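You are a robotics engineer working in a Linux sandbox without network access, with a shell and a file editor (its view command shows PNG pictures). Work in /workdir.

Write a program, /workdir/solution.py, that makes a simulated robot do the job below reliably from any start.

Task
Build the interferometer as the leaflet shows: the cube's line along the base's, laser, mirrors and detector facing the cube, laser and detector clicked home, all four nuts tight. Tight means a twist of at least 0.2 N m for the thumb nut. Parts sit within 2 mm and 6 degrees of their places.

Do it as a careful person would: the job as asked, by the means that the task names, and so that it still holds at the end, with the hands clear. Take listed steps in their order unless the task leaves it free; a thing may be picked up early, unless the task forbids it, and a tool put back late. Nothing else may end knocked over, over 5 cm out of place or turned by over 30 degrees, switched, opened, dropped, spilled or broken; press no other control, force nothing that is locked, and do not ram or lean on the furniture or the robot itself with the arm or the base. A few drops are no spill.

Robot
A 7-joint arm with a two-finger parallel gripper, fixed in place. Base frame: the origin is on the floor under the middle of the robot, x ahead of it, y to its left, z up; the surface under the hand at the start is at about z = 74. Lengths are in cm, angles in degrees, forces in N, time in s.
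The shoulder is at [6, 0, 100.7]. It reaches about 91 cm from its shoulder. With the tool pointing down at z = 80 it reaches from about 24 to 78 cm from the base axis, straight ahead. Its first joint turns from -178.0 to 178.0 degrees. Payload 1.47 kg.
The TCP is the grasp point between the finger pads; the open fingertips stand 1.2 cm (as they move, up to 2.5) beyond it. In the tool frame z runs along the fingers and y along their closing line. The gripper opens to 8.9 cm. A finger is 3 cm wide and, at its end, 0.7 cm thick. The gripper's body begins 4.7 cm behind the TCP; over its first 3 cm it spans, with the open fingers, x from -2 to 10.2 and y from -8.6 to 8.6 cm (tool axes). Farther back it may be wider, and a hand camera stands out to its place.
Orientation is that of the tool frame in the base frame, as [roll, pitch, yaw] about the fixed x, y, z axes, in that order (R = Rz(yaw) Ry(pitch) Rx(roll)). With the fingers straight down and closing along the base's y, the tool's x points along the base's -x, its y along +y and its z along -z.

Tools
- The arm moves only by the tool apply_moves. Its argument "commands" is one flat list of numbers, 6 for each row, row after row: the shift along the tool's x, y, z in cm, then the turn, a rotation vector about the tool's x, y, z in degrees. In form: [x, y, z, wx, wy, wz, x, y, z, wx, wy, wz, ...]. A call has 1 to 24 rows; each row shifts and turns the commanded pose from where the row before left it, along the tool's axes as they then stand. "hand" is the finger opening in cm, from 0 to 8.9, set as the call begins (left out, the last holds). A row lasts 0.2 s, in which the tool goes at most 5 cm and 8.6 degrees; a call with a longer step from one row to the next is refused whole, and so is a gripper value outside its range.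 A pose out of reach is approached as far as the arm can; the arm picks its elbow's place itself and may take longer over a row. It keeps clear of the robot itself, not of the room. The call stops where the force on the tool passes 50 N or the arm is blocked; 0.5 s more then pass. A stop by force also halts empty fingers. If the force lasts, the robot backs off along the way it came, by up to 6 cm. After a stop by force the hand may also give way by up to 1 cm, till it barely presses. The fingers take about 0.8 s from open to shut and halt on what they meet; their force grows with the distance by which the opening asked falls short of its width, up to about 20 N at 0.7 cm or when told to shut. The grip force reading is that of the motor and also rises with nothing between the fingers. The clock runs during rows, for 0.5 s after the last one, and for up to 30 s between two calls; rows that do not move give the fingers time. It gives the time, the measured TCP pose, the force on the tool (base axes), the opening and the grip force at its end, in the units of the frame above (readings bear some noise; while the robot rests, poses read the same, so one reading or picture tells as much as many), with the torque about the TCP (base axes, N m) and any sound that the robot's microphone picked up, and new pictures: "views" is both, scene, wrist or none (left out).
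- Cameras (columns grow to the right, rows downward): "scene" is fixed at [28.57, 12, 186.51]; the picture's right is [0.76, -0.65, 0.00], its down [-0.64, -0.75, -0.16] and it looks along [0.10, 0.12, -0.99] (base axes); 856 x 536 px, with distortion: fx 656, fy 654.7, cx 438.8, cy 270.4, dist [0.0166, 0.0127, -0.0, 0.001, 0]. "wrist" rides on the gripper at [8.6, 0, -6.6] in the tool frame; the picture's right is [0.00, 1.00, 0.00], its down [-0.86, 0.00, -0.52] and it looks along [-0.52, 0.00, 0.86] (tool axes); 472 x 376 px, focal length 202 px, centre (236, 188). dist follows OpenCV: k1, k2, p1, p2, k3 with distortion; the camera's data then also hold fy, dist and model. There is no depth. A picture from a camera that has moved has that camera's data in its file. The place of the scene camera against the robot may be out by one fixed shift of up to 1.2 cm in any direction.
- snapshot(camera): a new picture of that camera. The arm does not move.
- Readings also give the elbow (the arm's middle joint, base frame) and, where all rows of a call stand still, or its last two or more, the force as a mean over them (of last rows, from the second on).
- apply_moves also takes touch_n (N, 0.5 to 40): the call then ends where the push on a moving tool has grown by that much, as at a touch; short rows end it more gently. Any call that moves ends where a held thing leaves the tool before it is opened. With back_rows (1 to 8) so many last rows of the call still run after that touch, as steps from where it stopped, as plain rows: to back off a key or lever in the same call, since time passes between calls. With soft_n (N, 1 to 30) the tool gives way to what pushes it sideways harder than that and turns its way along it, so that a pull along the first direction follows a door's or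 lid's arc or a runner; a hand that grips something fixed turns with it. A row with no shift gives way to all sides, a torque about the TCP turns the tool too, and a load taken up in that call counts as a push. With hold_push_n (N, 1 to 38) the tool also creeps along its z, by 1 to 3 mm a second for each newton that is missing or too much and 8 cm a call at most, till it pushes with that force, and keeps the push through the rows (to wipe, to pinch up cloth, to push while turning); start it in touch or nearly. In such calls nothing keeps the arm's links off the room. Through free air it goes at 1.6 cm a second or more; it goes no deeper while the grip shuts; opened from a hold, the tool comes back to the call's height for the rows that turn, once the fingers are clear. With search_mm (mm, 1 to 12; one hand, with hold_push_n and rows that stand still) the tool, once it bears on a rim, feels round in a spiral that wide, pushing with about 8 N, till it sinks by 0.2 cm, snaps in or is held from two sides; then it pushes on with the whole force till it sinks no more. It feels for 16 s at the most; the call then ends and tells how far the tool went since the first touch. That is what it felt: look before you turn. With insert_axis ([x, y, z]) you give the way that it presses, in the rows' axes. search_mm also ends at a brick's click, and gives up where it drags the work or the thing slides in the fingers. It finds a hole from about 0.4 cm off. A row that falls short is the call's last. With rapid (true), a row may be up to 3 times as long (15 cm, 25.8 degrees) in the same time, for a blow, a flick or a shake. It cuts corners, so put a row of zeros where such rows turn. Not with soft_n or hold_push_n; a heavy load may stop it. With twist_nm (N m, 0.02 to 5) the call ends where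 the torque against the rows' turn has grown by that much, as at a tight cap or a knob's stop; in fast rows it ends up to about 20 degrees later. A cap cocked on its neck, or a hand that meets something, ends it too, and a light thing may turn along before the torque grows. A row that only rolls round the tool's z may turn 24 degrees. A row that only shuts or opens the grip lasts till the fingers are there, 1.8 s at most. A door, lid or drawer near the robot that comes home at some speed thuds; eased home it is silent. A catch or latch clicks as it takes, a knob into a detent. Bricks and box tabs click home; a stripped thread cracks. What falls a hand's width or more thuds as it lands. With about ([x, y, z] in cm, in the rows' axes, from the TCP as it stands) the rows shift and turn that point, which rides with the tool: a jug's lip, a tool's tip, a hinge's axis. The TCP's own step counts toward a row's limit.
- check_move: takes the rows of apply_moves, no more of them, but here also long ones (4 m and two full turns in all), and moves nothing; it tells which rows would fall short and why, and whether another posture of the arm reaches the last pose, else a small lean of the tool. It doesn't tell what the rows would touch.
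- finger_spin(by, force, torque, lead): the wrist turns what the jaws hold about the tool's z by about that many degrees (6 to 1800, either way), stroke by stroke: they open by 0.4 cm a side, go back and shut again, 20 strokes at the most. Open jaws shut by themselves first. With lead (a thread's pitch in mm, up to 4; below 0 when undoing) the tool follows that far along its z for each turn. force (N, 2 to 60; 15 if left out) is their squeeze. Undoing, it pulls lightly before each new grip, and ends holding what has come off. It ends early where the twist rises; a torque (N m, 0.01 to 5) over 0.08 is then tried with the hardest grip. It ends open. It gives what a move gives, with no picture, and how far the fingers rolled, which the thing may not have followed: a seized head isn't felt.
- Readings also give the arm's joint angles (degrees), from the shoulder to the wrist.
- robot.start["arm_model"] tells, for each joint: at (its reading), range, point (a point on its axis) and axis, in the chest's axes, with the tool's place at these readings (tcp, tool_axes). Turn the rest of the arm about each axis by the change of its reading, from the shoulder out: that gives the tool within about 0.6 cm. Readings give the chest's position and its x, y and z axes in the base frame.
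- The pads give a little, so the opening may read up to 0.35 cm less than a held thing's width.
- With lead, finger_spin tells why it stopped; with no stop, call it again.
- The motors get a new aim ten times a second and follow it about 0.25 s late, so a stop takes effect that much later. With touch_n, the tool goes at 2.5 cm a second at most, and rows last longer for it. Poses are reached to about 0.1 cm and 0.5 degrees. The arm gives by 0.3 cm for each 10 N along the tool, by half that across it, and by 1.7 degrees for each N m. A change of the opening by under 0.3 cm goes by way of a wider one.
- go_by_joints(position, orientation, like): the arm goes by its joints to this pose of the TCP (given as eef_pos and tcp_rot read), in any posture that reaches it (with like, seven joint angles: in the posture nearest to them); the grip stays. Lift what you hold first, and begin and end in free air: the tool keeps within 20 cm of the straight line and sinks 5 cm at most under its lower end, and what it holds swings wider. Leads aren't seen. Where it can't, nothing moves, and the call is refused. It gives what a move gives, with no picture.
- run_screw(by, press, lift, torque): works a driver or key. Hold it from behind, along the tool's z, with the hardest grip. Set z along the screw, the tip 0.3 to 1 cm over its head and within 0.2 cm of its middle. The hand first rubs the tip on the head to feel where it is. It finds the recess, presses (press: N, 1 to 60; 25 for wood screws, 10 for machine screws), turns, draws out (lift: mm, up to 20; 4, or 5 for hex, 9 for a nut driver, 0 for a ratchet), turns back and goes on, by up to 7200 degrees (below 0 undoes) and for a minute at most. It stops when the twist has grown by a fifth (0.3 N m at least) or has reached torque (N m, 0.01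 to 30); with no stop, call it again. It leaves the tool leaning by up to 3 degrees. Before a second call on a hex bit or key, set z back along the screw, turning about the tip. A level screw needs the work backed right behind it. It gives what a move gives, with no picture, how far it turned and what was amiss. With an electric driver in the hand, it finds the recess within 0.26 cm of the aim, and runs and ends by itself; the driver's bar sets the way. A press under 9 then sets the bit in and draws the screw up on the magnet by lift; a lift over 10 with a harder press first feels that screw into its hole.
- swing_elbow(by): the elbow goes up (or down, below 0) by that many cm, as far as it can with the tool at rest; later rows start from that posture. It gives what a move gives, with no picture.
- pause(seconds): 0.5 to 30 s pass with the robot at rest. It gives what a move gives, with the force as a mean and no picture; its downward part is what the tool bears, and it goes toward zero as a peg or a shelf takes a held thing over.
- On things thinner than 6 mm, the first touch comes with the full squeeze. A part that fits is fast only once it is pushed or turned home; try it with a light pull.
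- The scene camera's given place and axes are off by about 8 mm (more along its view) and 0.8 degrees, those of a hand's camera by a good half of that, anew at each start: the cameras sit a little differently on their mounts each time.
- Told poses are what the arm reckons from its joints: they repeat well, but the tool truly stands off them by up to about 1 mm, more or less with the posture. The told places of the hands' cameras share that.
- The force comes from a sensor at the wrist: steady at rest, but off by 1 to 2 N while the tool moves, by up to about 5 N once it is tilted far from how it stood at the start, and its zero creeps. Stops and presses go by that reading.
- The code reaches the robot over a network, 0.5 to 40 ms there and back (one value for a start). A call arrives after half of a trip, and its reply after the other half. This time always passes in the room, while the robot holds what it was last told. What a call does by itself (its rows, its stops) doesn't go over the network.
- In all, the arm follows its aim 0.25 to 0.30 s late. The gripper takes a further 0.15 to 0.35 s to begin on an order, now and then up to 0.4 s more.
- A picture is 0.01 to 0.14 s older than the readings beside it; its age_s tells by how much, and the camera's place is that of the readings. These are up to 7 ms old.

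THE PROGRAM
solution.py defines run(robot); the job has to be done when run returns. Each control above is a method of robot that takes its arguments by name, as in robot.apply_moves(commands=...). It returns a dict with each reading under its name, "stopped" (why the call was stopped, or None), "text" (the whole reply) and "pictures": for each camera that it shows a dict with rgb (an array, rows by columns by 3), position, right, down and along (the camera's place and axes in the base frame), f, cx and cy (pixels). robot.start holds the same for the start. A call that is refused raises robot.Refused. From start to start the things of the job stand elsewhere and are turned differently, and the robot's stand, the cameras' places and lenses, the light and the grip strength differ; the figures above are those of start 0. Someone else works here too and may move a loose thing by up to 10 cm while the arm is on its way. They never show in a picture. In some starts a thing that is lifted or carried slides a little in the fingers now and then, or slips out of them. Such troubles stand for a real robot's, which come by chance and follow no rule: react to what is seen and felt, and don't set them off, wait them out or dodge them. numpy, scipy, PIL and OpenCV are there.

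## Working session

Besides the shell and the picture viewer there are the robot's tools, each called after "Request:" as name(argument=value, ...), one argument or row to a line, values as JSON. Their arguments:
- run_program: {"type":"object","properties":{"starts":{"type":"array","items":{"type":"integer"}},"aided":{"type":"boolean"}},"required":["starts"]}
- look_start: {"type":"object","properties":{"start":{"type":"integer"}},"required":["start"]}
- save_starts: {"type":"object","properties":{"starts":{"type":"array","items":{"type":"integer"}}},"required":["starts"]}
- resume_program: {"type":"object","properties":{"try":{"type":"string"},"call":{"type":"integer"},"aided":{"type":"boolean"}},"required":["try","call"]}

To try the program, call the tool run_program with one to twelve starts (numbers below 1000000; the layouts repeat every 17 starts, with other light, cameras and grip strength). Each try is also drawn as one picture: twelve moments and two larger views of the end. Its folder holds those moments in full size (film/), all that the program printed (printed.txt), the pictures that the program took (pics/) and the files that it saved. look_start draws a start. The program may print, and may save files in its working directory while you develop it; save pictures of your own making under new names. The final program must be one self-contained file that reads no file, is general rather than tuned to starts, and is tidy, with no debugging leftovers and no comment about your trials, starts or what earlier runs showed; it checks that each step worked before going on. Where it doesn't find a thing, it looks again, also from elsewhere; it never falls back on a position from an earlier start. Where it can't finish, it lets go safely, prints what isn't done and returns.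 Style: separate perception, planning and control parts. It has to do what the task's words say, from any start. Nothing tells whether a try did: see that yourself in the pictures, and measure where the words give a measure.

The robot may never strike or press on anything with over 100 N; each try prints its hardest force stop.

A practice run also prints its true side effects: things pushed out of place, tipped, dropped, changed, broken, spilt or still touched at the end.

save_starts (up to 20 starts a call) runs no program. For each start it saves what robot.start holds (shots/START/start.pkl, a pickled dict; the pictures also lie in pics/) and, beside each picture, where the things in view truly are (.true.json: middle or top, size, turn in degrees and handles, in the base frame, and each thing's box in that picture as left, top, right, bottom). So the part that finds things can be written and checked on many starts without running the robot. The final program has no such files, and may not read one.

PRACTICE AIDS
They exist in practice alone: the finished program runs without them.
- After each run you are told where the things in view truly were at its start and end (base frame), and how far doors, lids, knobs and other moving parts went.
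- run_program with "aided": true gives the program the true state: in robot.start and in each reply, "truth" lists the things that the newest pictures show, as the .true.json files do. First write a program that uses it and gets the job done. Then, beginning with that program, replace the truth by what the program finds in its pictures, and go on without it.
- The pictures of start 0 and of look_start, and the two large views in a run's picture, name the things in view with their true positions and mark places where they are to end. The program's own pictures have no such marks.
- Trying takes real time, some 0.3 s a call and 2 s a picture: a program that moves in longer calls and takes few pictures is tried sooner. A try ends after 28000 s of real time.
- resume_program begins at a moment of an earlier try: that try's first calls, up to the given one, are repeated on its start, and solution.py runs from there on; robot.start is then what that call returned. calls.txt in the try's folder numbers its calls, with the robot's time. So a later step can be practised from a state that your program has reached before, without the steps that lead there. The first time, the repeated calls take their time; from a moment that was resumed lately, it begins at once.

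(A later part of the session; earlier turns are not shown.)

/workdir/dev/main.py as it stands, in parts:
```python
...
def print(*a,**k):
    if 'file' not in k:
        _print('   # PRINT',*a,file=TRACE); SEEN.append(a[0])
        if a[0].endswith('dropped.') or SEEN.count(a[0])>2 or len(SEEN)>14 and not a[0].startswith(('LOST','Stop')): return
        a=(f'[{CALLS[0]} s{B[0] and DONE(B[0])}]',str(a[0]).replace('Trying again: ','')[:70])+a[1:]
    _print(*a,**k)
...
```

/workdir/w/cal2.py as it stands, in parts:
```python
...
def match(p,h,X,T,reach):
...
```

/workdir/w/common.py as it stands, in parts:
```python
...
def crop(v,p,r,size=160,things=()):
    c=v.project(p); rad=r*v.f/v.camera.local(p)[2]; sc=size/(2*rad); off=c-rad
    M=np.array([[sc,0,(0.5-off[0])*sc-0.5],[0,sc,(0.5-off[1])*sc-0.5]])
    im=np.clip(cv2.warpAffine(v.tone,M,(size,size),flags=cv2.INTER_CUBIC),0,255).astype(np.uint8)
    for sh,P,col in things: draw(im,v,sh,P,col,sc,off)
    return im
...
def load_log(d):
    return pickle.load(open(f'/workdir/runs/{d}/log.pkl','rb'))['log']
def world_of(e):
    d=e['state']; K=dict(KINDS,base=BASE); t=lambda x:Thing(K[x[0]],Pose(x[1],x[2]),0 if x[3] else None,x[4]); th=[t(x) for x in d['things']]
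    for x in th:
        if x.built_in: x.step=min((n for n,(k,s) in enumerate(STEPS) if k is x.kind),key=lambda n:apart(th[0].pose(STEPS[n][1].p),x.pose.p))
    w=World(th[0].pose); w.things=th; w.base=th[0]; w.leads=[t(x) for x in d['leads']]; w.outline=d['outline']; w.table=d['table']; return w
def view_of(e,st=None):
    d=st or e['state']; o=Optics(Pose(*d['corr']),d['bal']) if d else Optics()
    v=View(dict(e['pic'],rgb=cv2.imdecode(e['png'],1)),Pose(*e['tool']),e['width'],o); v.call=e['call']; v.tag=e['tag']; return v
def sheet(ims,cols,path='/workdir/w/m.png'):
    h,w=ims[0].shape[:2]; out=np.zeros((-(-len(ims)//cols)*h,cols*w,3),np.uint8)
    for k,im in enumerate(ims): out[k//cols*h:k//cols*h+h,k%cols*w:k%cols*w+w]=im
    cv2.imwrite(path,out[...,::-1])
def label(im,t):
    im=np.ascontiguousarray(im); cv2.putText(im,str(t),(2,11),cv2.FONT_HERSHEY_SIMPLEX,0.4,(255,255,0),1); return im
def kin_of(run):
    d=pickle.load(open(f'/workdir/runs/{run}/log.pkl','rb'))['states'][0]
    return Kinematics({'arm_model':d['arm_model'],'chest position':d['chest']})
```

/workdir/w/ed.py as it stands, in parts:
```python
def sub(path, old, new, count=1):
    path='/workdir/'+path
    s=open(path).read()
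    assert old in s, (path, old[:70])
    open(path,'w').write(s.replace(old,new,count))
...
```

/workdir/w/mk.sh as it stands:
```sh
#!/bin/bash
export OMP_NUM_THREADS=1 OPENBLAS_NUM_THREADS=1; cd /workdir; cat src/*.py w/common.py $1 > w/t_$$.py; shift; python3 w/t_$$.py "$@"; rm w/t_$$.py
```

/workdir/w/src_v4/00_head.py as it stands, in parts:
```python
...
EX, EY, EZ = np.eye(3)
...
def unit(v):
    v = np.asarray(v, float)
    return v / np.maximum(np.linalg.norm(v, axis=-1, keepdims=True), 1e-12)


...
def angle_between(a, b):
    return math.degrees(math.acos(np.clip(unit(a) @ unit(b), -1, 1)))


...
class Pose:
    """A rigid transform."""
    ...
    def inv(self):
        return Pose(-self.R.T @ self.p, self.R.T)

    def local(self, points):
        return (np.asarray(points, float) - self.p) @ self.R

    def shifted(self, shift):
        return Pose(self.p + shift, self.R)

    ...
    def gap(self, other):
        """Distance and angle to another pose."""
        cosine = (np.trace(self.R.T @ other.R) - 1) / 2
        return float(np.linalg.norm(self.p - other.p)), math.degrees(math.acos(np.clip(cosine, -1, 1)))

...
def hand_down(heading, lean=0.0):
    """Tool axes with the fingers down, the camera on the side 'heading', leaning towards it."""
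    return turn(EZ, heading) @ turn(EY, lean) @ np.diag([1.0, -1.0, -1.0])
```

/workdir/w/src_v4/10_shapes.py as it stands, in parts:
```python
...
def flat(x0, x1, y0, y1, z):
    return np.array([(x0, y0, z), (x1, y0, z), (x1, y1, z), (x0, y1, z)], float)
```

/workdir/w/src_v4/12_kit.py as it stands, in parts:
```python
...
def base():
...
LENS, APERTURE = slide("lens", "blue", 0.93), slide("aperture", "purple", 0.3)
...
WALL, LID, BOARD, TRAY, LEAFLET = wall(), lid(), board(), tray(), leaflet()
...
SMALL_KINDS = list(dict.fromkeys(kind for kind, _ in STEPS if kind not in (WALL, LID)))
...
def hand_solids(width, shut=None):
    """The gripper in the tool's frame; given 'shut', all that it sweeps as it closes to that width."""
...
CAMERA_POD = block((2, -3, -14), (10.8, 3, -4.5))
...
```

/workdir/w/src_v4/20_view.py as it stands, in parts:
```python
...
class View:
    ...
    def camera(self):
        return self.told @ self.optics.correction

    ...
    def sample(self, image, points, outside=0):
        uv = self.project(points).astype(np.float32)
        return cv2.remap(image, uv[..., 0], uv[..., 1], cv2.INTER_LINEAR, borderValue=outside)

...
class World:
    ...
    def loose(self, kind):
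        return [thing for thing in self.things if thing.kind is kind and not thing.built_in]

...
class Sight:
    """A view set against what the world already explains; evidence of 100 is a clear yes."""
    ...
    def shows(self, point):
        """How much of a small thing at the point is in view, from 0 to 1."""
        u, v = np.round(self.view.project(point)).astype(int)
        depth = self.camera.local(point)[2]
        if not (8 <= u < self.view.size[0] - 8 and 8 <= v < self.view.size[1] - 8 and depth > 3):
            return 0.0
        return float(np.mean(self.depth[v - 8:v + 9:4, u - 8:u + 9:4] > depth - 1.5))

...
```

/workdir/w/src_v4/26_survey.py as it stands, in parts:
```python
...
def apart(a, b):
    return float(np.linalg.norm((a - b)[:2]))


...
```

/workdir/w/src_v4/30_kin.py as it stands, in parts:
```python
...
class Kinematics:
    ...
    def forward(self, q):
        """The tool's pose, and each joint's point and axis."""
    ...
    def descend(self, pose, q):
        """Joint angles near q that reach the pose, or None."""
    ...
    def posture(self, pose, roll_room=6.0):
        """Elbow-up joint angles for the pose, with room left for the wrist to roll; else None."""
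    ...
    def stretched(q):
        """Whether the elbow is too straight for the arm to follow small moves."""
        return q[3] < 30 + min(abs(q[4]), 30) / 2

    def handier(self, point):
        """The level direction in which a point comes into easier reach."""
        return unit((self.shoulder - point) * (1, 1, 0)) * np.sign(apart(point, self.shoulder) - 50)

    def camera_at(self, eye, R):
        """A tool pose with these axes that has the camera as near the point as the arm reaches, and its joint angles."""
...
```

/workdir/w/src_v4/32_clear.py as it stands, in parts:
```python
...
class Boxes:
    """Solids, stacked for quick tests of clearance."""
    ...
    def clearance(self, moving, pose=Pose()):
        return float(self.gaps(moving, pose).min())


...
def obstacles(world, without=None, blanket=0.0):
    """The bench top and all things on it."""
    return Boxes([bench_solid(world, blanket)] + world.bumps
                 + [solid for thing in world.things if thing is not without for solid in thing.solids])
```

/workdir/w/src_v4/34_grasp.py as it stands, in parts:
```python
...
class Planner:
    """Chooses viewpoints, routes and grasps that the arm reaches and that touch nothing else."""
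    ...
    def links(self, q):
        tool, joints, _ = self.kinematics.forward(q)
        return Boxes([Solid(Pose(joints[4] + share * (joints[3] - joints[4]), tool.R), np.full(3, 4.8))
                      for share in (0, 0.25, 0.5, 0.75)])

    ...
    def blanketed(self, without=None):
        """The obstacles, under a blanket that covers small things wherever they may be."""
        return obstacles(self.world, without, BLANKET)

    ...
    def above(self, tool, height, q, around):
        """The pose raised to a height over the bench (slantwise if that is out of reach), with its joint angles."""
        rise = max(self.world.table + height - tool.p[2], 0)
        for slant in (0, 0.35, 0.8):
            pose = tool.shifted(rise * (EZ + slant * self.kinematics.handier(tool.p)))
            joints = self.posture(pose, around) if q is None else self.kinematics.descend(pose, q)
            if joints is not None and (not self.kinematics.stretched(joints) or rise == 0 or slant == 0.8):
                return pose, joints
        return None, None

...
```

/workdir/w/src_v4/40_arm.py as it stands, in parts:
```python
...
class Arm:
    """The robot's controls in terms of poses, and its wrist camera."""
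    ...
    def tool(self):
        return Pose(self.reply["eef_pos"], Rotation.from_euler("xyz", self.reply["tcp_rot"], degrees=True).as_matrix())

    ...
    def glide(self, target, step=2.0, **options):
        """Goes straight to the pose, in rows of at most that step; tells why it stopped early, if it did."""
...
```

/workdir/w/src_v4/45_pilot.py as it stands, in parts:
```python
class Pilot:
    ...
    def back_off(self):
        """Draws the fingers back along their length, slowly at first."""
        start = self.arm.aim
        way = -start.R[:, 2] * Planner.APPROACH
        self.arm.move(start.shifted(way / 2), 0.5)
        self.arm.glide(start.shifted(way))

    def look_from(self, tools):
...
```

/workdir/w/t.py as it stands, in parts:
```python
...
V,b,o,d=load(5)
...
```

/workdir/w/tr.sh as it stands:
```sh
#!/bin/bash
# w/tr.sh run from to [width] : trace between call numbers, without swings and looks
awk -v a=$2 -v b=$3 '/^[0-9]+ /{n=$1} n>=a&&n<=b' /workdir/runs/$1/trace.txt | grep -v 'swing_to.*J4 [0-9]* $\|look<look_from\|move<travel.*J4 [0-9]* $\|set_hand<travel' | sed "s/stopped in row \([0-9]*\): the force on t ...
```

```bash
cd /workdir && w/tr.sh 021_start146 395 425 200 | grep -v "Skipping\|no picture\|step 3 det" | tail -22; grep "^42[0-5] " runs/021_start146/trace.txt | cut -c1-200 | tail -4
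```

```text
413 747 glide<pick<carry_out {'touch_n': 5} 8 [33.89,27.26,76.87] e [0.08,-0.02,-0.02] [0,-0.2,-0.1] F [0.1,-1.4,0.4] [0.16,0.02,-0.05] w 3.59 J4 94 
414 749 set_hand<pick<carry_out {'hand': 0.0} 1 [33.76,27.28,76.88] e [-0.05,0,-0.01] [0,-0.2,-0.1] F [-0.06,-1.13,0.62] [0.17,0.04,-0.07] w 2.61 J4 94 
   # closed 2.61 2.6 23.0 [0.3,-1.3,0.5]
415 749 look<look<pick {'views': 'wrist'} 1 [33.76,27.28,76.88] e [-0.05,0,-0.01] [0,-0.2,-0.1] F [0.03,-1.15,0.63] [0.16,0.02,-0.03] w 2.61 J4 94 
   # hand ['[ 0.03 -0.   -0.15] [ 0.02  1.95 -0.02] 0.80','[ 0.12 -0.01 -0.25] [-0.03  0.1   0.09] 0.81']
416 751 glide<move<lift {'touch_n': 7} 5 [33.83,27.32,79.38] e [0.02,0.04,-0.01] [0,-0.2,-0.1] F [0.1,-1.3,0.4] [0.16,0.01,-0.06] w 2.61 J4 94 
421 760 glide<put_down<carry_out {'touch_n': 3} 5 [55.35,25.51,78.52] e [0.01,0.01,-0.03] [0.1,-0.1,0.3] F [-0.4,-1.0,0.7] [0.16,-0.11,-0.05] w 2.61 J4 47 
422 764 glide<put_down<carry_out {'touch_n': 3} 21 [55.41,25.54,77.51] e [0.07,0.04,1.06] [0.1,-0.1,0.3] F [-0.4,-1.2,1.5] [0.17,-0.06,-0.07] w 2.61 J4 47 TOUCH14
   # put down [0.06 0.05 0.06] [-0.4,-1.2,1.5] True
423 765 set_hand<let_go<put_down {'hand': 3.3} 1 [55.41,25.54,77.51] e [0.07,0.04,0] [0.1,-0.1,0.3] F [-0.28,-1.1,1.02] [0.15,-0.1,-0.06] w 3.31 J4 47 
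424 766 glide<move<back_off  4 [56.31,26.17,79.11] e [-0.06,0,-0.04] [-0.1,0.1,-0.1] F [-0.4,-1.1,0.6] [0.15,-0.08,-0.07] w 3.31 J4 32 
425 767 glide<back_off<let_go  1 [56.55,26.34,79.63] e [-0.79,-0.46,-1.15] [-0.1,0.3,-0.1] F [-0.3,-0.9,0.2] [0.13,-0.04,-0.06] w 3.31 J4 21 out of reach,approached as far as the arm can: row 1 (row 1
   # PRINT The detector is not where it was thought to be; looking over the bench again.
   # PRINT The detector is not where it was thought to be; looking over the bench again.
   # PRINT The detector is not where it was thought to be; looking over the bench again.
   # PRINT The detector is not where it was thought to be; looking over the bench again.
   # PRINT The detector is not where it was thought to be; looking over the bench again.
   # PRINT The detector is not where it was thought to be; looking over the bench again.
   # PRINT The detector is not where it was thought to be; looking over the bench again.
   # PRINT The detector is not where it was thought to be; looking over the bench again.
   # PRINT The detector is not where it was thought to be; looking over the bench again.
   # PRINT LOST the detector could not be built in
422 764 glide<put_down<carry_out {'touch_n': 3} 21 [55.41, 25.54, 77.51] e [0.07, 0.04, 1.06] [0.1, -0.1, 0.3] F [-0.4, -1.2, 1.5] [0.17, -0.06, -0.07] w 2.61 J4 47 stopped in row 14: the force on the
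423 765 set_hand<let_go<put_down {'hand': 3.3} 1 [55.41, 25.54, 77.51] e [0.07, 0.04, 0.0] [0.1, -0.1, 0.3] F [-0.28, -1.1, 1.02] [0.15, -0.1, -0.06] w 3.31 J4 47 
424 766 glide<move<back_off  4 [56.31, 26.17, 79.11] e [-0.06, 0.0, -0.04] [-0.1, 0.1, -0.1] F [-0.4, -1.1, 0.6] [0.15, -0.08, -0.07] w 3.31 J4 32 
425 767 glide<back_off<let_go  1 [56.55, 26.34, 79.63] e [-0.79, -0.46, -1.15] [-0.1, 0.3, -0.1] F [-0.3, -0.9, 0.2] [0.13, -0.04, -0.06] w 3.31 J4 21 out of reach, approached as far as the arm can: r
```

```bash
cd /workdir && sed -n '418,426p' runs/021_start146/calls.txt | cut -c1-330
```

```text
418 754.5 s go_by_joints
419 757.0 s go_by_joints
420 758.9 s apply_moves
421 760.5 s apply_moves
422 763.7 s apply_moves
423 764.9 s apply_moves
424 766.2 s apply_moves
425 767.0 s apply_moves
426 775.3 s apply_moves
```

```bash
cd /workdir && cat > w/a1.py <<'E'
L=load_log('021_start146'); W=world_of(L[-1]); K=kin_of('021_start146'); P=Planner(K,W)
way=unit(np.array([56.55+.79,26.34+.46,79.63+1.15])-[55.41,25.54,77.51]); print('lean',angle_between(way,EZ))
for roll in (1,-1):
    y=roll*unit(np.cross(way,EZ)); R=np.c_[np.cross(y,-way),y,-way]; tool=Pose((56.55,26.34,79.63),R)
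    q0=K.posture(Pose((55.41,25.54,77.51),R)); print(roll,q0)
    if q0 is None: continue
    q=K.descend(tool,q0); print(q)
    if q is None: q=K.descend(tool.shifted(-way*0.3),q0); print(q)
    for h in (0,8,10,12,14,17,21):
        rise=max(W.table+h-tool.p[2],0)
        print(h,[None if j is None else round(j[3]) for sl in (0,.35,.8) for j in [K.descend(tool.shifted(rise*(EZ+sl*K.handier(tool.p))),q)]])
print(K.handier(tool.p),apart(tool.p,K.shoulder))
E
w/mk.sh w/a1.py; grep "plan detector" runs/021_start146/trace.txt
```

```text
lean 35.178406796611334
1 [ 28.64  65.99  -0.13  46.24  -2.6  102.85  -4.37]
None
[ 28.79  74.19  -0.16  28.1   -2.62 112.78  -4.7 ]
0 [None, None, None]
8 [None, 37, 48]
10 [None, 43, 58]
12 [None, 47, 65]
14 [None, 50, 70]
17 [None, 53, 77]
21 [None, 54, 84]
-1 None
[-0.89 -0.46  0.  ] 56.99624022687812
   # plan detector True lean 12 t0 w2.6/3.6 m0.92 [-0.52  0.    2.19]
   # plan detector False lean 30 t90 w2.8/3.8 m0.36 [-1.24  2.15 -0.  ]
   # plan detector False lean 55 t90 w2.6/3.6 m-2.50 [-2.27  0.    2.04]
```

```bash
cd /workdir && cat >> w/a1.py <<'E'
y=unit(np.cross(way,EZ)); R=np.c_[np.cross(y,-way),y,-way]; tool=Pose((56.55,26.34,79.63),R); q=np.array([28.8,77.5,-.16,21,-2.6,116.5,-4.7]); print(K.forward(q)[0].gap(tool))
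around,covered=obstacles(W),P.blanketed(); leaving=Boxes(hand_solids(8.8,3.3)+[CAMERA_POD])
goal=K.camera_at(W.base.pose((0,0,25)),hand_down(30,-25))[0]
for h in (0,8,10,12,14,17,21,26,32):
    r,j=P.above(tool,h,q,around); s,l=P.above(goal,h,None,around)
    print(h,r and r.p,j,r and covered.clearance(leaving,r),r and around.clearance(P.links(j)),s and s.p)
print([(t.kind.name,t.pose.p) for t in W.things if t.kind not in SMALL_KINDS])
E
w/mk.sh w/a1.py | tail -11
```

```text
(0.37137037655308347, 0.17012440035788504)
0 None None None None [39.09 33.97 91.2 ]
8 None None None None [39.09 33.97 91.2 ]
10 None None None None [39.09 33.97 91.2 ]
12 None None None None [39.09 33.97 91.2 ]
14 None None None None [39.09 33.97 91.2 ]
17 None None None None [39.09 33.97 91.2 ]
21 None None None None [39.09 33.97 95.02]
26 None None None None [ 39.09  33.97 100.02]
32 None None None None [ 39.09  33.97 106.02]
[('base', array([43.43, 36.47, 75.82])), ('tray', array([54.95,  7.48, 74.21])), ('leaflet', array([59.32, 50.3 , 74.02])), ('board', array([15.96, 49.72, 74.42])), ('wall', array([28.06, 64.5 , 75.82])), ('lid', array([71.52, 18.77, 74.27]))]
```

```bash
cd /workdir && PYTHONPATH=w python3 - <<'E'
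from ed import *
sub('src/45_pilot.py','''        self.arm.glide(start.shifted(way))
''','''        if self.arm.kinematics.posture(start.shifted(way), 0) is not None:
            self.arm.glide(start.shifted(way))
''')
sub('src/34_grasp.py','''        rise = max(self.world.table + height - tool.p[2], 0)
''','''        rise = max(self.world.table + height - tool.p[2], 0)
        if q is not None and rise and self.kinematics.stretched(q):
            q = np.r_[q[:3], 45, q[4:]]
''')
E
w/mk.sh w/a1.py | tail -10 | head -4 | cut -c1-150
cat > w/a2.py <<'E'
# crops of a true point in the first views after a call
ims=[]
for spec in sys.argv[1:]:
    run,c0,x,y,z=spec.split(','); L=load_log(run); pt=np.array([x,y,z],float); n=0
    for e in L:
        if e['call']>=int(c0) and n<7:
            v=view_of(e)
            if np.linalg.norm(v.camera.p-pt)<27 and Sight(v,world_of(e),world_of(e).things).shows(pt)>0.6: ims.append(label(crop(v,pt,3.5,200),f'{run[-3:]} {v.call}')); n+=1
    ims+=[np.zeros((200,200,3),np.uint8)]*(7-n)
sheet(ims,7)
E
w/mk.sh w/a2.py 021_start138,62,39.5,47.2,77.4 021_start140,62,47.1,7.6,75 021_start147,373,49.8,37.4,79.7 021_start148,530,60.4,42.1,75.1
```

```text
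0 None None None None [39.09 33.97 91.2 ]
8 [55.81 25.95 82.02] [ 28.82  66.71  -0.15  37.53  -2.59 110.84  -4.59] 0.9344013781712747 3.0 [39.09 33.97 91.2 ]
10 [55.19 25.63 84.02] [ 28.83  61.81  -0.14  43.16  -2.59 110.11  -4.54] 2.9344013781712732 3.0 [39.09 33.97 91.2 ]
12 [54.57 25.31 86.02] [ 28.84  57.87  -0.14  46.99  -2.59 110.23  -4.53] 3.0 3.0 [39.09 33.97 91.2 ]
```

View /workdir/w/m.png

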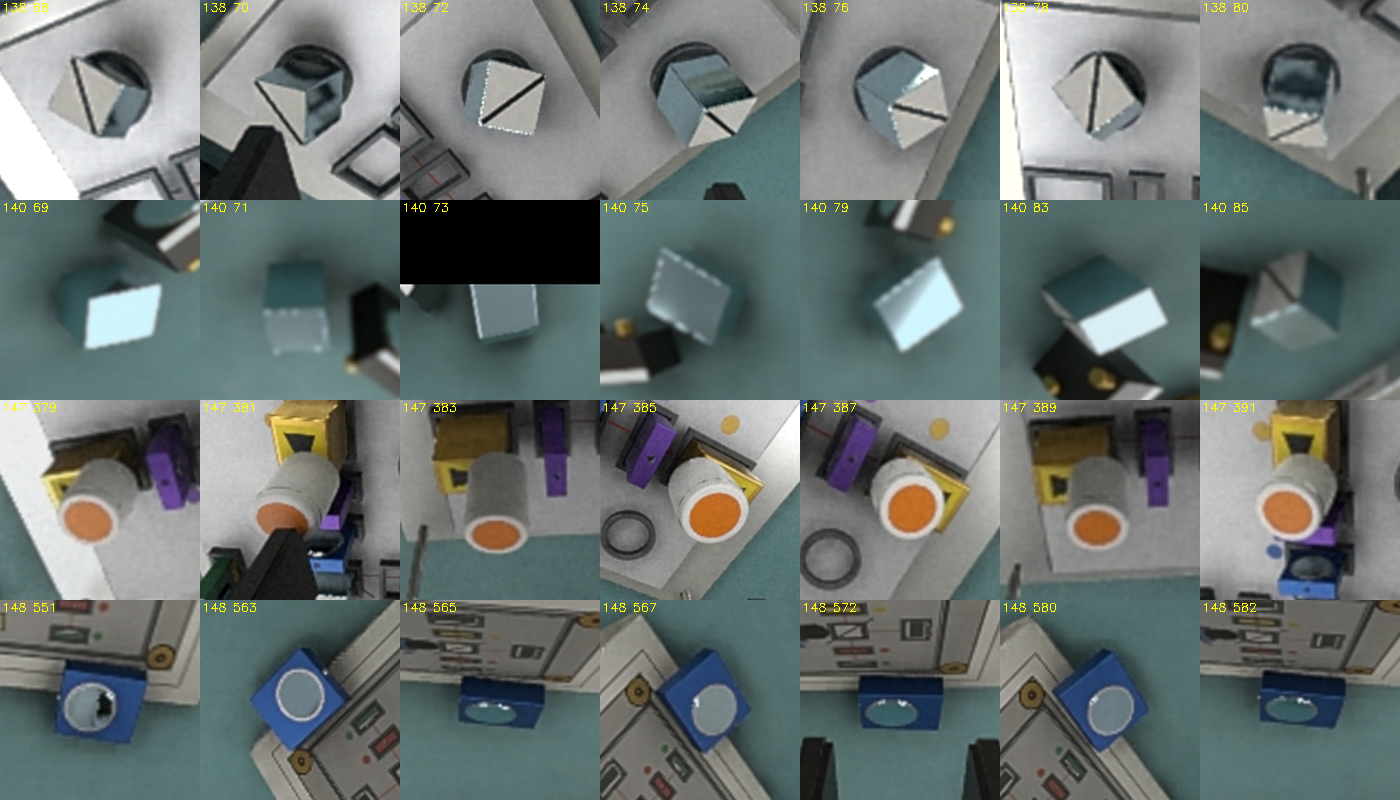

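```bash
cd /workdir && w/tr.sh 021_start148 560 592 200 | grep -v "glide<move<travel" | cut -c1-200 | head -24; echo; w/tr.sh 021_start143 880 1160 200 | grep "flip\|PRINT\|match nut\|plan \|put down\|heard\|drop\|==== step" | cut -c1-170
```

```text
   # match nut [52.6  -5.01 -0.9 ] t0 q1.02 e0.45 w13.94 ['wave plate 1.64','cartridge 0.57'] False
   # match cartridge [-49.33  -7.7   -0.5 ] t0 q1.04 e0.64 w12.95 ['sleeve 6.38','nut 1.39','wave plate 0.67'] False
   # match nut [-9.48  1.29  0.05] t180 q0.21 e0.82 w12.86 [] False
   # match nut [ -1.48 -14.74  -0.9 ] t0 q0.94 e0.49 w10.79 ['wave plate 1.73','cartridge 0.64'] False
   # match sleeve [14.65  9.55  0.  ] t0 q0.85 e0.48 w10.50 ['cartridge 3.02'] False
   # match nut [ 38.87 -21.93  -0.9 ] t0 q0.88 e0.45 w10.43 ['cartridge 0.90','wave plate 0.81'] False
   # match nut [50.11 -0.09 -0.9 ] t0 q0.79 e0.65 w9.33 ['wave plate 1.75','cartridge 1.13','sleeve 0.58','filter 0.34'] False
   # match aperture [-10.19 -15.    -0.4 ] t0 q1.00 e0.59 w9.31 ['lens 1.52'] False
   # match sleeve [21.75 10.24  0.  ] t0 q0.94 e0.69 w7.18 ['cartridge 2.67'] False
   # match filter [-15.55 -22.6   -0.4 ] t0 q0.60 e0.69 w6.81 ['nut 1.11'] False
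   # match wave plate [-30.76 -20.01  -0.4 ] t0 q0.62 e0.58 w6.18 ['nut 2.82'] False
   # match sleeve [  6.68 -13.35   0.  ] t0 q0.80 e0.59 w6.18 ['cartridge 1.77'] False
   # match sleeve [24.36 -7.59  0.4 ] t0 q0.44 e0.50 w3.52 [] False
   # match lens [ 3.04 16.01 -0.6 ] t90 q0.45 e0.43 w3.06 [] False
   # match cartridge [4.67 2.19 1.1 ] t90 q0.23 e0.40 w1.88 ['sleeve 1.52'] False
   # match cartridge [8.39 7.24 1.1 ] t90 q0.16 e0.36 w1.47 ['sleeve 1.23'] False
   # match wave plate [-7.24  0.24  1.4 ] t180 q0.18 e0.41 w1.33 [] True
   # match sleeve [-7.73  7.85  0.8 ] t90 q0.13 e0.26 w0.98 ['cartridge 0.76'] False
   # match sleeve [-0.85  6.82  0.8 ] t90 q0.12 e0.49 w0.92 ['cartridge 0.65'] False
   # match sleeve [ 5.4 -1.3  0.8] t90 q0.13 e0.20 w0.92 [] False
   # match sleeve [-0.06  0.93  0.8 ] t90 q0.08 e0.21 w0.73 [] False
   # match sleeve [-10.57   6.64  -1.  ] t90 q0.06 e0.27 w0.38 [] False
   # match lens [ 3.04 15.81 -0.64] t89 q0.70 e0.74 w5.62 [] False
   # plan lens False lean 24 t89 w2.8/3.3 m-0.94 [2.15 1.52 0.  ]

   # ==== step 16 nut t 1582 real 1955
   # match nut [ 31.9  -14.55  -0.51] t0 q1.05 e0.53 w8.66 [] False
   # match nut [ 26.49 -13.76  -0.49] t0 q1.07 e0.55 w7.72 [] False
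   # !flip 0
   # plan nut False lean 30 t180 w2.5/3.5 m-0.79 [ 0.12 -0.43 -2.48]
   # put down [ 0.01  0.   -0.17] [-0.5,0.7,0.2] True
   # ==== step 16 nut t 1636 real 1988
   # match nut [ 31.9  -14.57  -0.5 ] t0 q1.07 e0.58 w7.95 [] False
   # !flip 0
   # plan nut False lean 30 t180 w2.5/3.5 m-0.79 [ 0.22 -0.38 -2.48]
   # put down [ 0.04  0.01 -0.19] [0.4,0.8,0.3] True
   # ==== step 16 nut t 1698 real 2026
   # match nut [ 43.87 -17.09  -0.9 ] t0 q1.10 e0.58 w8.14 [] False
   # plan nut True lean 0 t0 w2.5/3.5 m0.94 [0.   0.   1.84]
962 1737 swing_to<swing_along<along  0 [62.69,25.0,86.31] e [-10.37,28.07,0.37] [0.2,0,-95.3] F [-0.2,0.3,-0.7] [-0.07,-0.04,-0.01] w 0.0 J4 86 heard: thud | stopped: the
   # PRINT Trying again: a swing was broken off: the held thing left the tool ANCHOR.
963 1738 set_hand<set_aside<recover {'hand': 0.0} 1 [62.7,24.99,86.3] e [0.01,-0.01,-0.01] [0.0,0,0] F [-0.05,0.19,-0.7] [-0.05,-0.01,-0.01] w 0.0 J4 86 heard: thud
   # ==== step 16 nut t 1743 real 2049
   # match nut [  9.66 -15.16  -0.55] t90 q0.95 e0.64 w9.30 [] False
   # match nut [  9.68 -15.14  -0.55] t90 q1.03 e0.58 w5.67 [] False
   # plan nut False lean 0 t90 w2.5/3.5 m0.88 [ 2.09 -0.02  0.  ]
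   # put down [ 0.05 -0.02 -0.03] [-0.5,0.1,-0.8] True
   # ==== step 16 nut t 1827 real 2120
   # match nut [ 56.51 -11.12  -0.9 ] t0 q1.05 e0.66 w10.72 [] False
   # match nut [  0.76 -15.14  -0.55] t90 q1.00 e0.58 w5.32 [] False
   # plan nut False lean 55 t90 w2.5/3.5 m-0.61 [1.57 0.09 1.24]
   # put down [ 0.11 -0.01 -0.15] [-0.8,0.1,-0.5] True
   # ==== step 16 nut t 1907 real 2167
   # match nut [  6.78 -18.08  -0.87] t0 q1.09 e0.56 w8.41 [] False
   # match nut [  9.84 -15.27  -0.55] t90 q1.00 e0.52 w5.50 [] False
   # plan nut False lean 30 t90 w2.5/3.5 m0.09 [ 1.83 -0.    0.84]
   # put down [ 0.   -0.02 -0.18] [0.0,0.3,-0.3] True
   # ==== step 16 nut t 1955 real 2195
   # match nut [ -0.8  -15.11  -0.9 ] t0 q1.09 e0.59 w8.18 [] False
   # plan nut True lean 0 t0 w2.5/3.5 m0.94 [0.   0.   1.84]
   # ==== step 17 nut t 2168 real 2357
   # match nut [  6.76 -18.09  -0.89] t0 q1.09 e0.57 w8.02 [] False
   # plan nut True lean 0 t0 w2.5/3.5 m0.94 [0.   0.   1.84]
   # !drop nut [  8. -14.  10.]
1141 2198 set_hand<along<travel {'hand': 0.0} 1 [57.07,30.07,87.26] e [-0.03,-0.06,-0.05] [0,0,0] F [-0.48,0.26,-0.98] [-0.06,-0.07,0] w 0.0 J4 94 heard: thud,thud
   # PRINT Trying again: dropped.
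   # ==== step 17 nut t 2205 real 2377
```

```bash
cd /workdir && python3 - <<'E'
import re,glob,numpy as np
rows=[]
for r in ('021_start150','021_start151'):
    T={int(l.split()[0]):float(l.split()[1]) for l in open(f'runs/{r}/calls.txt') if l[0].isdigit()}
    prev=None
    for l in open(f'runs/{r}/trace.txt'):
        m=re.match(r'(\d+) \d+ (\S+).*?\[([-\d.]+), ([-\d.]+), ([-\d.]+)\] e \[.*?\] \[(.*?)\]',l)
        if m:
            n=int(m[1]); p=np.array([float(m[k]) for k in (3,4,5)]); ang=np.linalg.norm([float(x) for x in m[6].split(',')])
            if m[2].startswith('swing_to') and prev is not None and ang<70: rows.append((np.linalg.norm(p-prev),ang,T[n]-T[n-1]))
            prev=p
a=np.array(rows)
for lo,hi in ((0,3),(3,6),(6,10),(10,15),(15,22),(22,30),(30,45),(45,70)):
    s=a[(a[:,0]>=lo)&(a[:,0]<hi)]
    if len(s): print(lo,hi,len(s),'t min %.2f med %.2f'%(s[:,2].min(),np.median(s[:,2])),'ang',np.median(s[:,1]).round())
E
for r in runs/018_* runs/019_* runs/020_* runs/021_*; do awk -v r=${r#runs/} '/^[0-9]+ /{ if($3~/lift/&&$0!~/left the tool/){t0=$2; match($0,/\[[-0-9., ]+\] e/); p0=substr($0,RSTART,RLENGTH)} if($0~/left the tool/&&t0){match($0,/\[[-0-9., ]+\] e/); print r,$3,$2-t0"s",p0,substr($0,RSTART,RLENGTH); t0=0}}' $r/trace.txt; done | cut -c1-120
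```

```text
0 3 79 t min 0.80 med 1.60 ang 25.0
3 6 41 t min 1.20 med 1.70 ang 35.0
6 10 57 t min 1.00 med 1.70 ang 30.0
10 15 46 t min 1.10 med 1.70 ang 12.0
15 22 79 t min 1.10 med 1.90 ang 17.0
22 30 59 t min 1.10 med 2.10 ang 31.0
30 45 22 t min 1.30 med 2.25 ang 41.0
45 70 2 t min 6.70 med 7.60 ang 11.0
018_start44 swing_to<swing_along<travel 6s [25.96, 32.55, 79.87] e [38.6, 38.82, 84.2] e
018_start44 swing_to<swing_along<travel 4s [22.1, 59.67, 80.44] e [38.12, 30.88, 86.01] e
018_start46 glide<move<travel 2s [80.84, 23.86, 80.05] e [80.91, 23.86, 91.02] e
018_start57 swing_to<swing_along<travel 4s [42.92, 11.12, 81.18] e [48.63, 2.28, 84.08] e
018_start57 swing_to<swing_along<travel 4s [44.04, 4.57, 80.76] e [47.9, 9.04, 86.16] e
018_start57 glide<move<lift 206s [53.62, -19.4, 79.21] e [41.63, -18.62, 80.11] e
019_start107 swing_to<swing_along<along 5s [30.71, 31.36, 79.44] e [13.35, 54.7, 89.01] e
019_start112 set_hand<set_aside<recover 5s [41.09, 21.34, 80.79] e [32.63, 36.82, 85.79] e
019_start112 swing_to<swing_along<along 3s [30.79, 27.56, 80.76] e [30.8, 37.07, 85.79] e
020_start119 swing_to<swing_along<along 3s [37.16, 48.84, 79.21] e [53.04, 16.3, 86.01] e
020_start120 swing_to<swing_along<along 6s [13.75, 44.9, 79.84] e [55.92, 31.3, 84.15] e
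020_start120 glide<move<travel 1s [79.93, 15.31, 79.95] e [79.64, 15.21, 80.97] e
020_start120 swing_to<swing_along<along 4s [62.08, -4.73, 79.22] e [62.05, 25.56, 83.35] e
020_start121 swing_to<swing_along<along 4s [-9.0, 61.9, 79.83] e [34.52, 51.15, 84.05] e
020_start122 set_hand<set_aside<recover 5s [46.34, -58.53, 79.27] e [53.64, -21.03, 84.26] e
020_start123 set_hand<set_aside<recover 5s [45.38, 7.35, 79.8] e [42.11, 6.99, 84.04] e
021_start127 swing_to<swing_along<along 4s [27.94, -22.34, 80.8] e [36.8, -21.53, 85.84] e
021_start127 glide<move<travel 1s [51.65, -34.12, 79.54] e [51.68, -34.07, 79.55] e
021_start136 set_hand<set_aside<recover 5s [76.28, -12.21, 79.28] e [65.41, 18.65, 86.28] e
021_start143 swing_to<swing_along<along 4s [73.06, -3.07, 79.28] e [62.69, 25.0, 86.31] e
021_start148 swing_to<swing_along<along 4s [52.32, 50.59, 80.0] e [61.01, 22.41, 85.9] e
021_start150 swing_to<swing_along<along 3s [24.1, 27.78, 79.84] e [45.21, 27.69, 83.99] e
021_start150 swing_to<swing_along<along 3s [-5.61, 60.57, 80.78] e [27.32, 53.26, 85.58] e
021_start151 swing_to<swing_along<along 5s [17.23, 27.98, 79.84] e [38.54, 39.84, 84.19] e
021_start151 glide<move<lift 53s [42.41, 9.05, 79.9] e [27.71, 53.64, 79.22] e
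021_start152 swing_to<swing_along<along 4s [6.05, 64.86, 79.9] e [26.75, 56.35, 84.31] e
021_start152 press<lower_home<insert 14s [56.95, -6.16, 80.83] e [34.13, 35.29, 84.08] e
021_start152 swing_to<swing_along<along 5s [36.62, 64.56, 80.34] e [50.03, 44.31, 88.19] e
021_start152 glide<move<travel 1s [43.02, 14.8, 79.56] e [43.09, 14.82, 79.63] e
```

```bash
cd /workdir && w/tr.sh 021_start148 568 592 200 | grep -v "glide<move<travel\|match [^l]" | cut -c1-200 | head -14; cat > w/a1.py <<'E'
L=load_log('021_start148'); E=[e for e in L if e['call'] in (563,565,567,572)]; W=world_of(L[-1]); st=W.loose(LEAFLET)[0]; th=W.loose(LENS)[0]
print(st.pose.local(th.pose.p),th.pose.tilt,(st.pose.inv()@th.pose).R,st.pose.p)
sheet([label(crop(view_of(x),th.pose.p,6,330,[(LENS.shape,th.pose,(255,0,0)),(LEAFLET.shape,st.pose,(255,0,0))]),x['call']) for x in E],4)
E
w/mk.sh w/a1.py
```

```text
572 1064 look<look<pick {'views': 'wrist'} 1 [58.49,40.82,81.38] e [0.05,0.01,0.03] [0,-0.1,0] F [0.34,0.07,0.21] [-0.03,0.06,0.07] w 3.32 J4 104 
   # last look [ 0.03 -0.   -0.  ] 0.6 q0.59 e0.76
573 1066 glide<pick<carry_out {'touch_n': 5} 8 [59.7,41.72,78.08] e [-0.09,-0.01,0.38] [0.1,0.1,-0.1] F [0.3,0.8,0.2] [-0.1,0.06,0.04] w 3.32 J4 99 TOUCH8
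574 1068 glide<move<back_off  4 [58.92,41.18,79.84] e [-0.07,0,-0.03] [0.1,0.2,-0.1] F [0.4,0.4,0.1] [-0.05,0.06,0.05] w 3.32 J4 102 
575 1068 glide<back_off<pick  1 [58.26,40.7,81.6] e [-0.05,-0.03,-0.1] [0.1,0.1,-0.1] F [0.2,0.1,0.3] [-0.01,0.04,0.05] w 3.32 J4 104 
   # PRINT Trying again: the fingers met something on their way to the lens.
   # ==== step 5 lens t 1068 real 1739
   # match lens [ 3.08 15.95 -0.67] t90 q0.67 e0.70 w5.36 [] False
   # PRINT Trying again: no way to take hold of the lens.
   # ==== step 5 lens t 1084 real 1757
   # match lens [ 3.08 15.95 -0.67] t90 q0.67 e0.70 w5.31 [] False
   # PRINT Trying again: no way to take hold of the lens.
   # ==== step 5 lens t 1104 real 1775
[17.29 -0.53  1.13] 90.1574764971467 [[-0.01  0.   -1.  ]
 [-0.7   0.72  0.01]
 [ 0.72  0.7  -0.  ]] [51.17 56.78 73.95]
```

View /workdir/w/m.png

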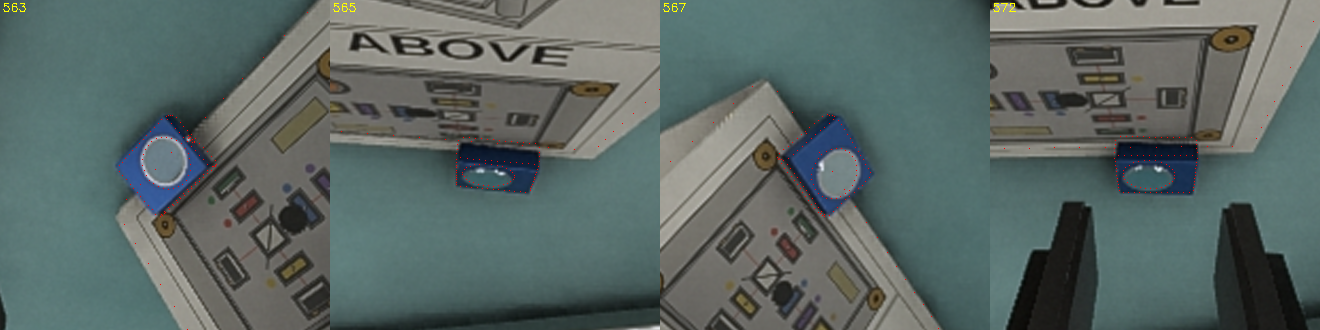

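```bash
cd /workdir
cat > w/a1.py <<'E'
L=load_log('021_start140'); pt=np.array((47.1,7.6,76.0)); out=[]
for e in L:
    if e['call']>62:
        v=view_of(e)
        if np.linalg.norm(v.camera.p-pt)<36 and Sight(v,world_of(e),world_of(e).things).shows(pt)>0.9:
            out.append(np.median(v.sample(v.tone,(pt+flat(-.4,.4,-.4,.4,0))[None])[0],axis=0).round().astype(int).tolist())
print(sorted(out))
E
w/mk.sh w/a1.py; grep "match cube" runs/021_start127/trace.txt runs/021_start148/trace.txt | grep -v "t0 " | cut -c1-130 | head -12; grep "plan cube" runs/021_start127/trace.txt runs/021_start148/trace.txt
```

```text
[[30, 35, 35], [67, 77, 75], [68, 80, 78], [71, 83, 81], [73, 85, 87], [74, 87, 89], [77, 90, 92], [92, 107, 111], [94, 110, 113], [94, 110, 114], [95, 111, 115], [99, 115, 118], [99, 115, 119], [99, 116, 119], [101, 112, 112], [101, 117, 116], [102, 113, 113], [102, 117, 118], [102, 119, 122], [102, 121, 124], [103, 115, 115], [104, 120, 121], [105, 122, 118], [105, 122, 119], [105, 123, 127], [106, 122, 119], [107, 125, 130], [108, 127, 123], [109, 128, 125], [110, 128, 125], [113, 131, 135], [176, 207, 216], [208, 245, 252], [217, 239, 245], [217, 239, 246], [221, 239, 246], [237, 249, 256]]
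runs/021_start127/trace.txt:   # match cube [31.55 46.5  -0.7 ] t180 q0.37 e0.03 w4.81 [] False
runs/021_start127/trace.txt:   # match cube [-13.83   0.16  -0.7 ] t180 q0.22 e0.67 w2.45 [] False
runs/021_start127/trace.txt:   # match cube [-13.76   0.15  -0.7 ] t180 q0.24 e0.72 w1.86 [] False
runs/021_start148/trace.txt:   # match cube [-13.98  -5.69  -0.8 ] t90 q0.18 e0.66 w2.37 ['cube 1.30'] False
runs/021_start148/trace.txt:   # match cube [-13.92  -5.7   -0.81] t90 q0.24 e0.71 w1.92 [] False
runs/021_start148/trace.txt:   # match cube [-50.58 -15.11  -0.83] t90 q0.22 e0.72 w1.86 [] False
runs/021_start127/trace.txt:   # plan cube True lean 0 t0 w2.0/3.0 m1.81 [-0.    0.    2.25]
runs/021_start127/trace.txt:   # plan cube False lean 62 t180 w2.0/3.0 m-2.25 [ 2.21  0.   -2.55]
runs/021_start127/trace.txt:   # plan cube True lean 0 t0 w2.0/3.0 m1.81 [-0.   -0.    2.25]
runs/021_start148/trace.txt:   # plan cube True lean 0 t0 w2.0/3.0 m1.81 [0.   0.   2.25]
runs/021_start148/trace.txt:   # plan cube False lean 0 t90 w2.2/3.2 m1.48 [1.92 0.5  0.  ]
runs/021_start148/trace.txt:   # plan cube False lean 30 t90 w2.0/3.0 m-0.09 [2.21 0.   1.65]
runs/021_start148/trace.txt:   # plan cube True lean 0 t0 w2.0/3.0 m1.81 [0.   0.   2.25]
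```

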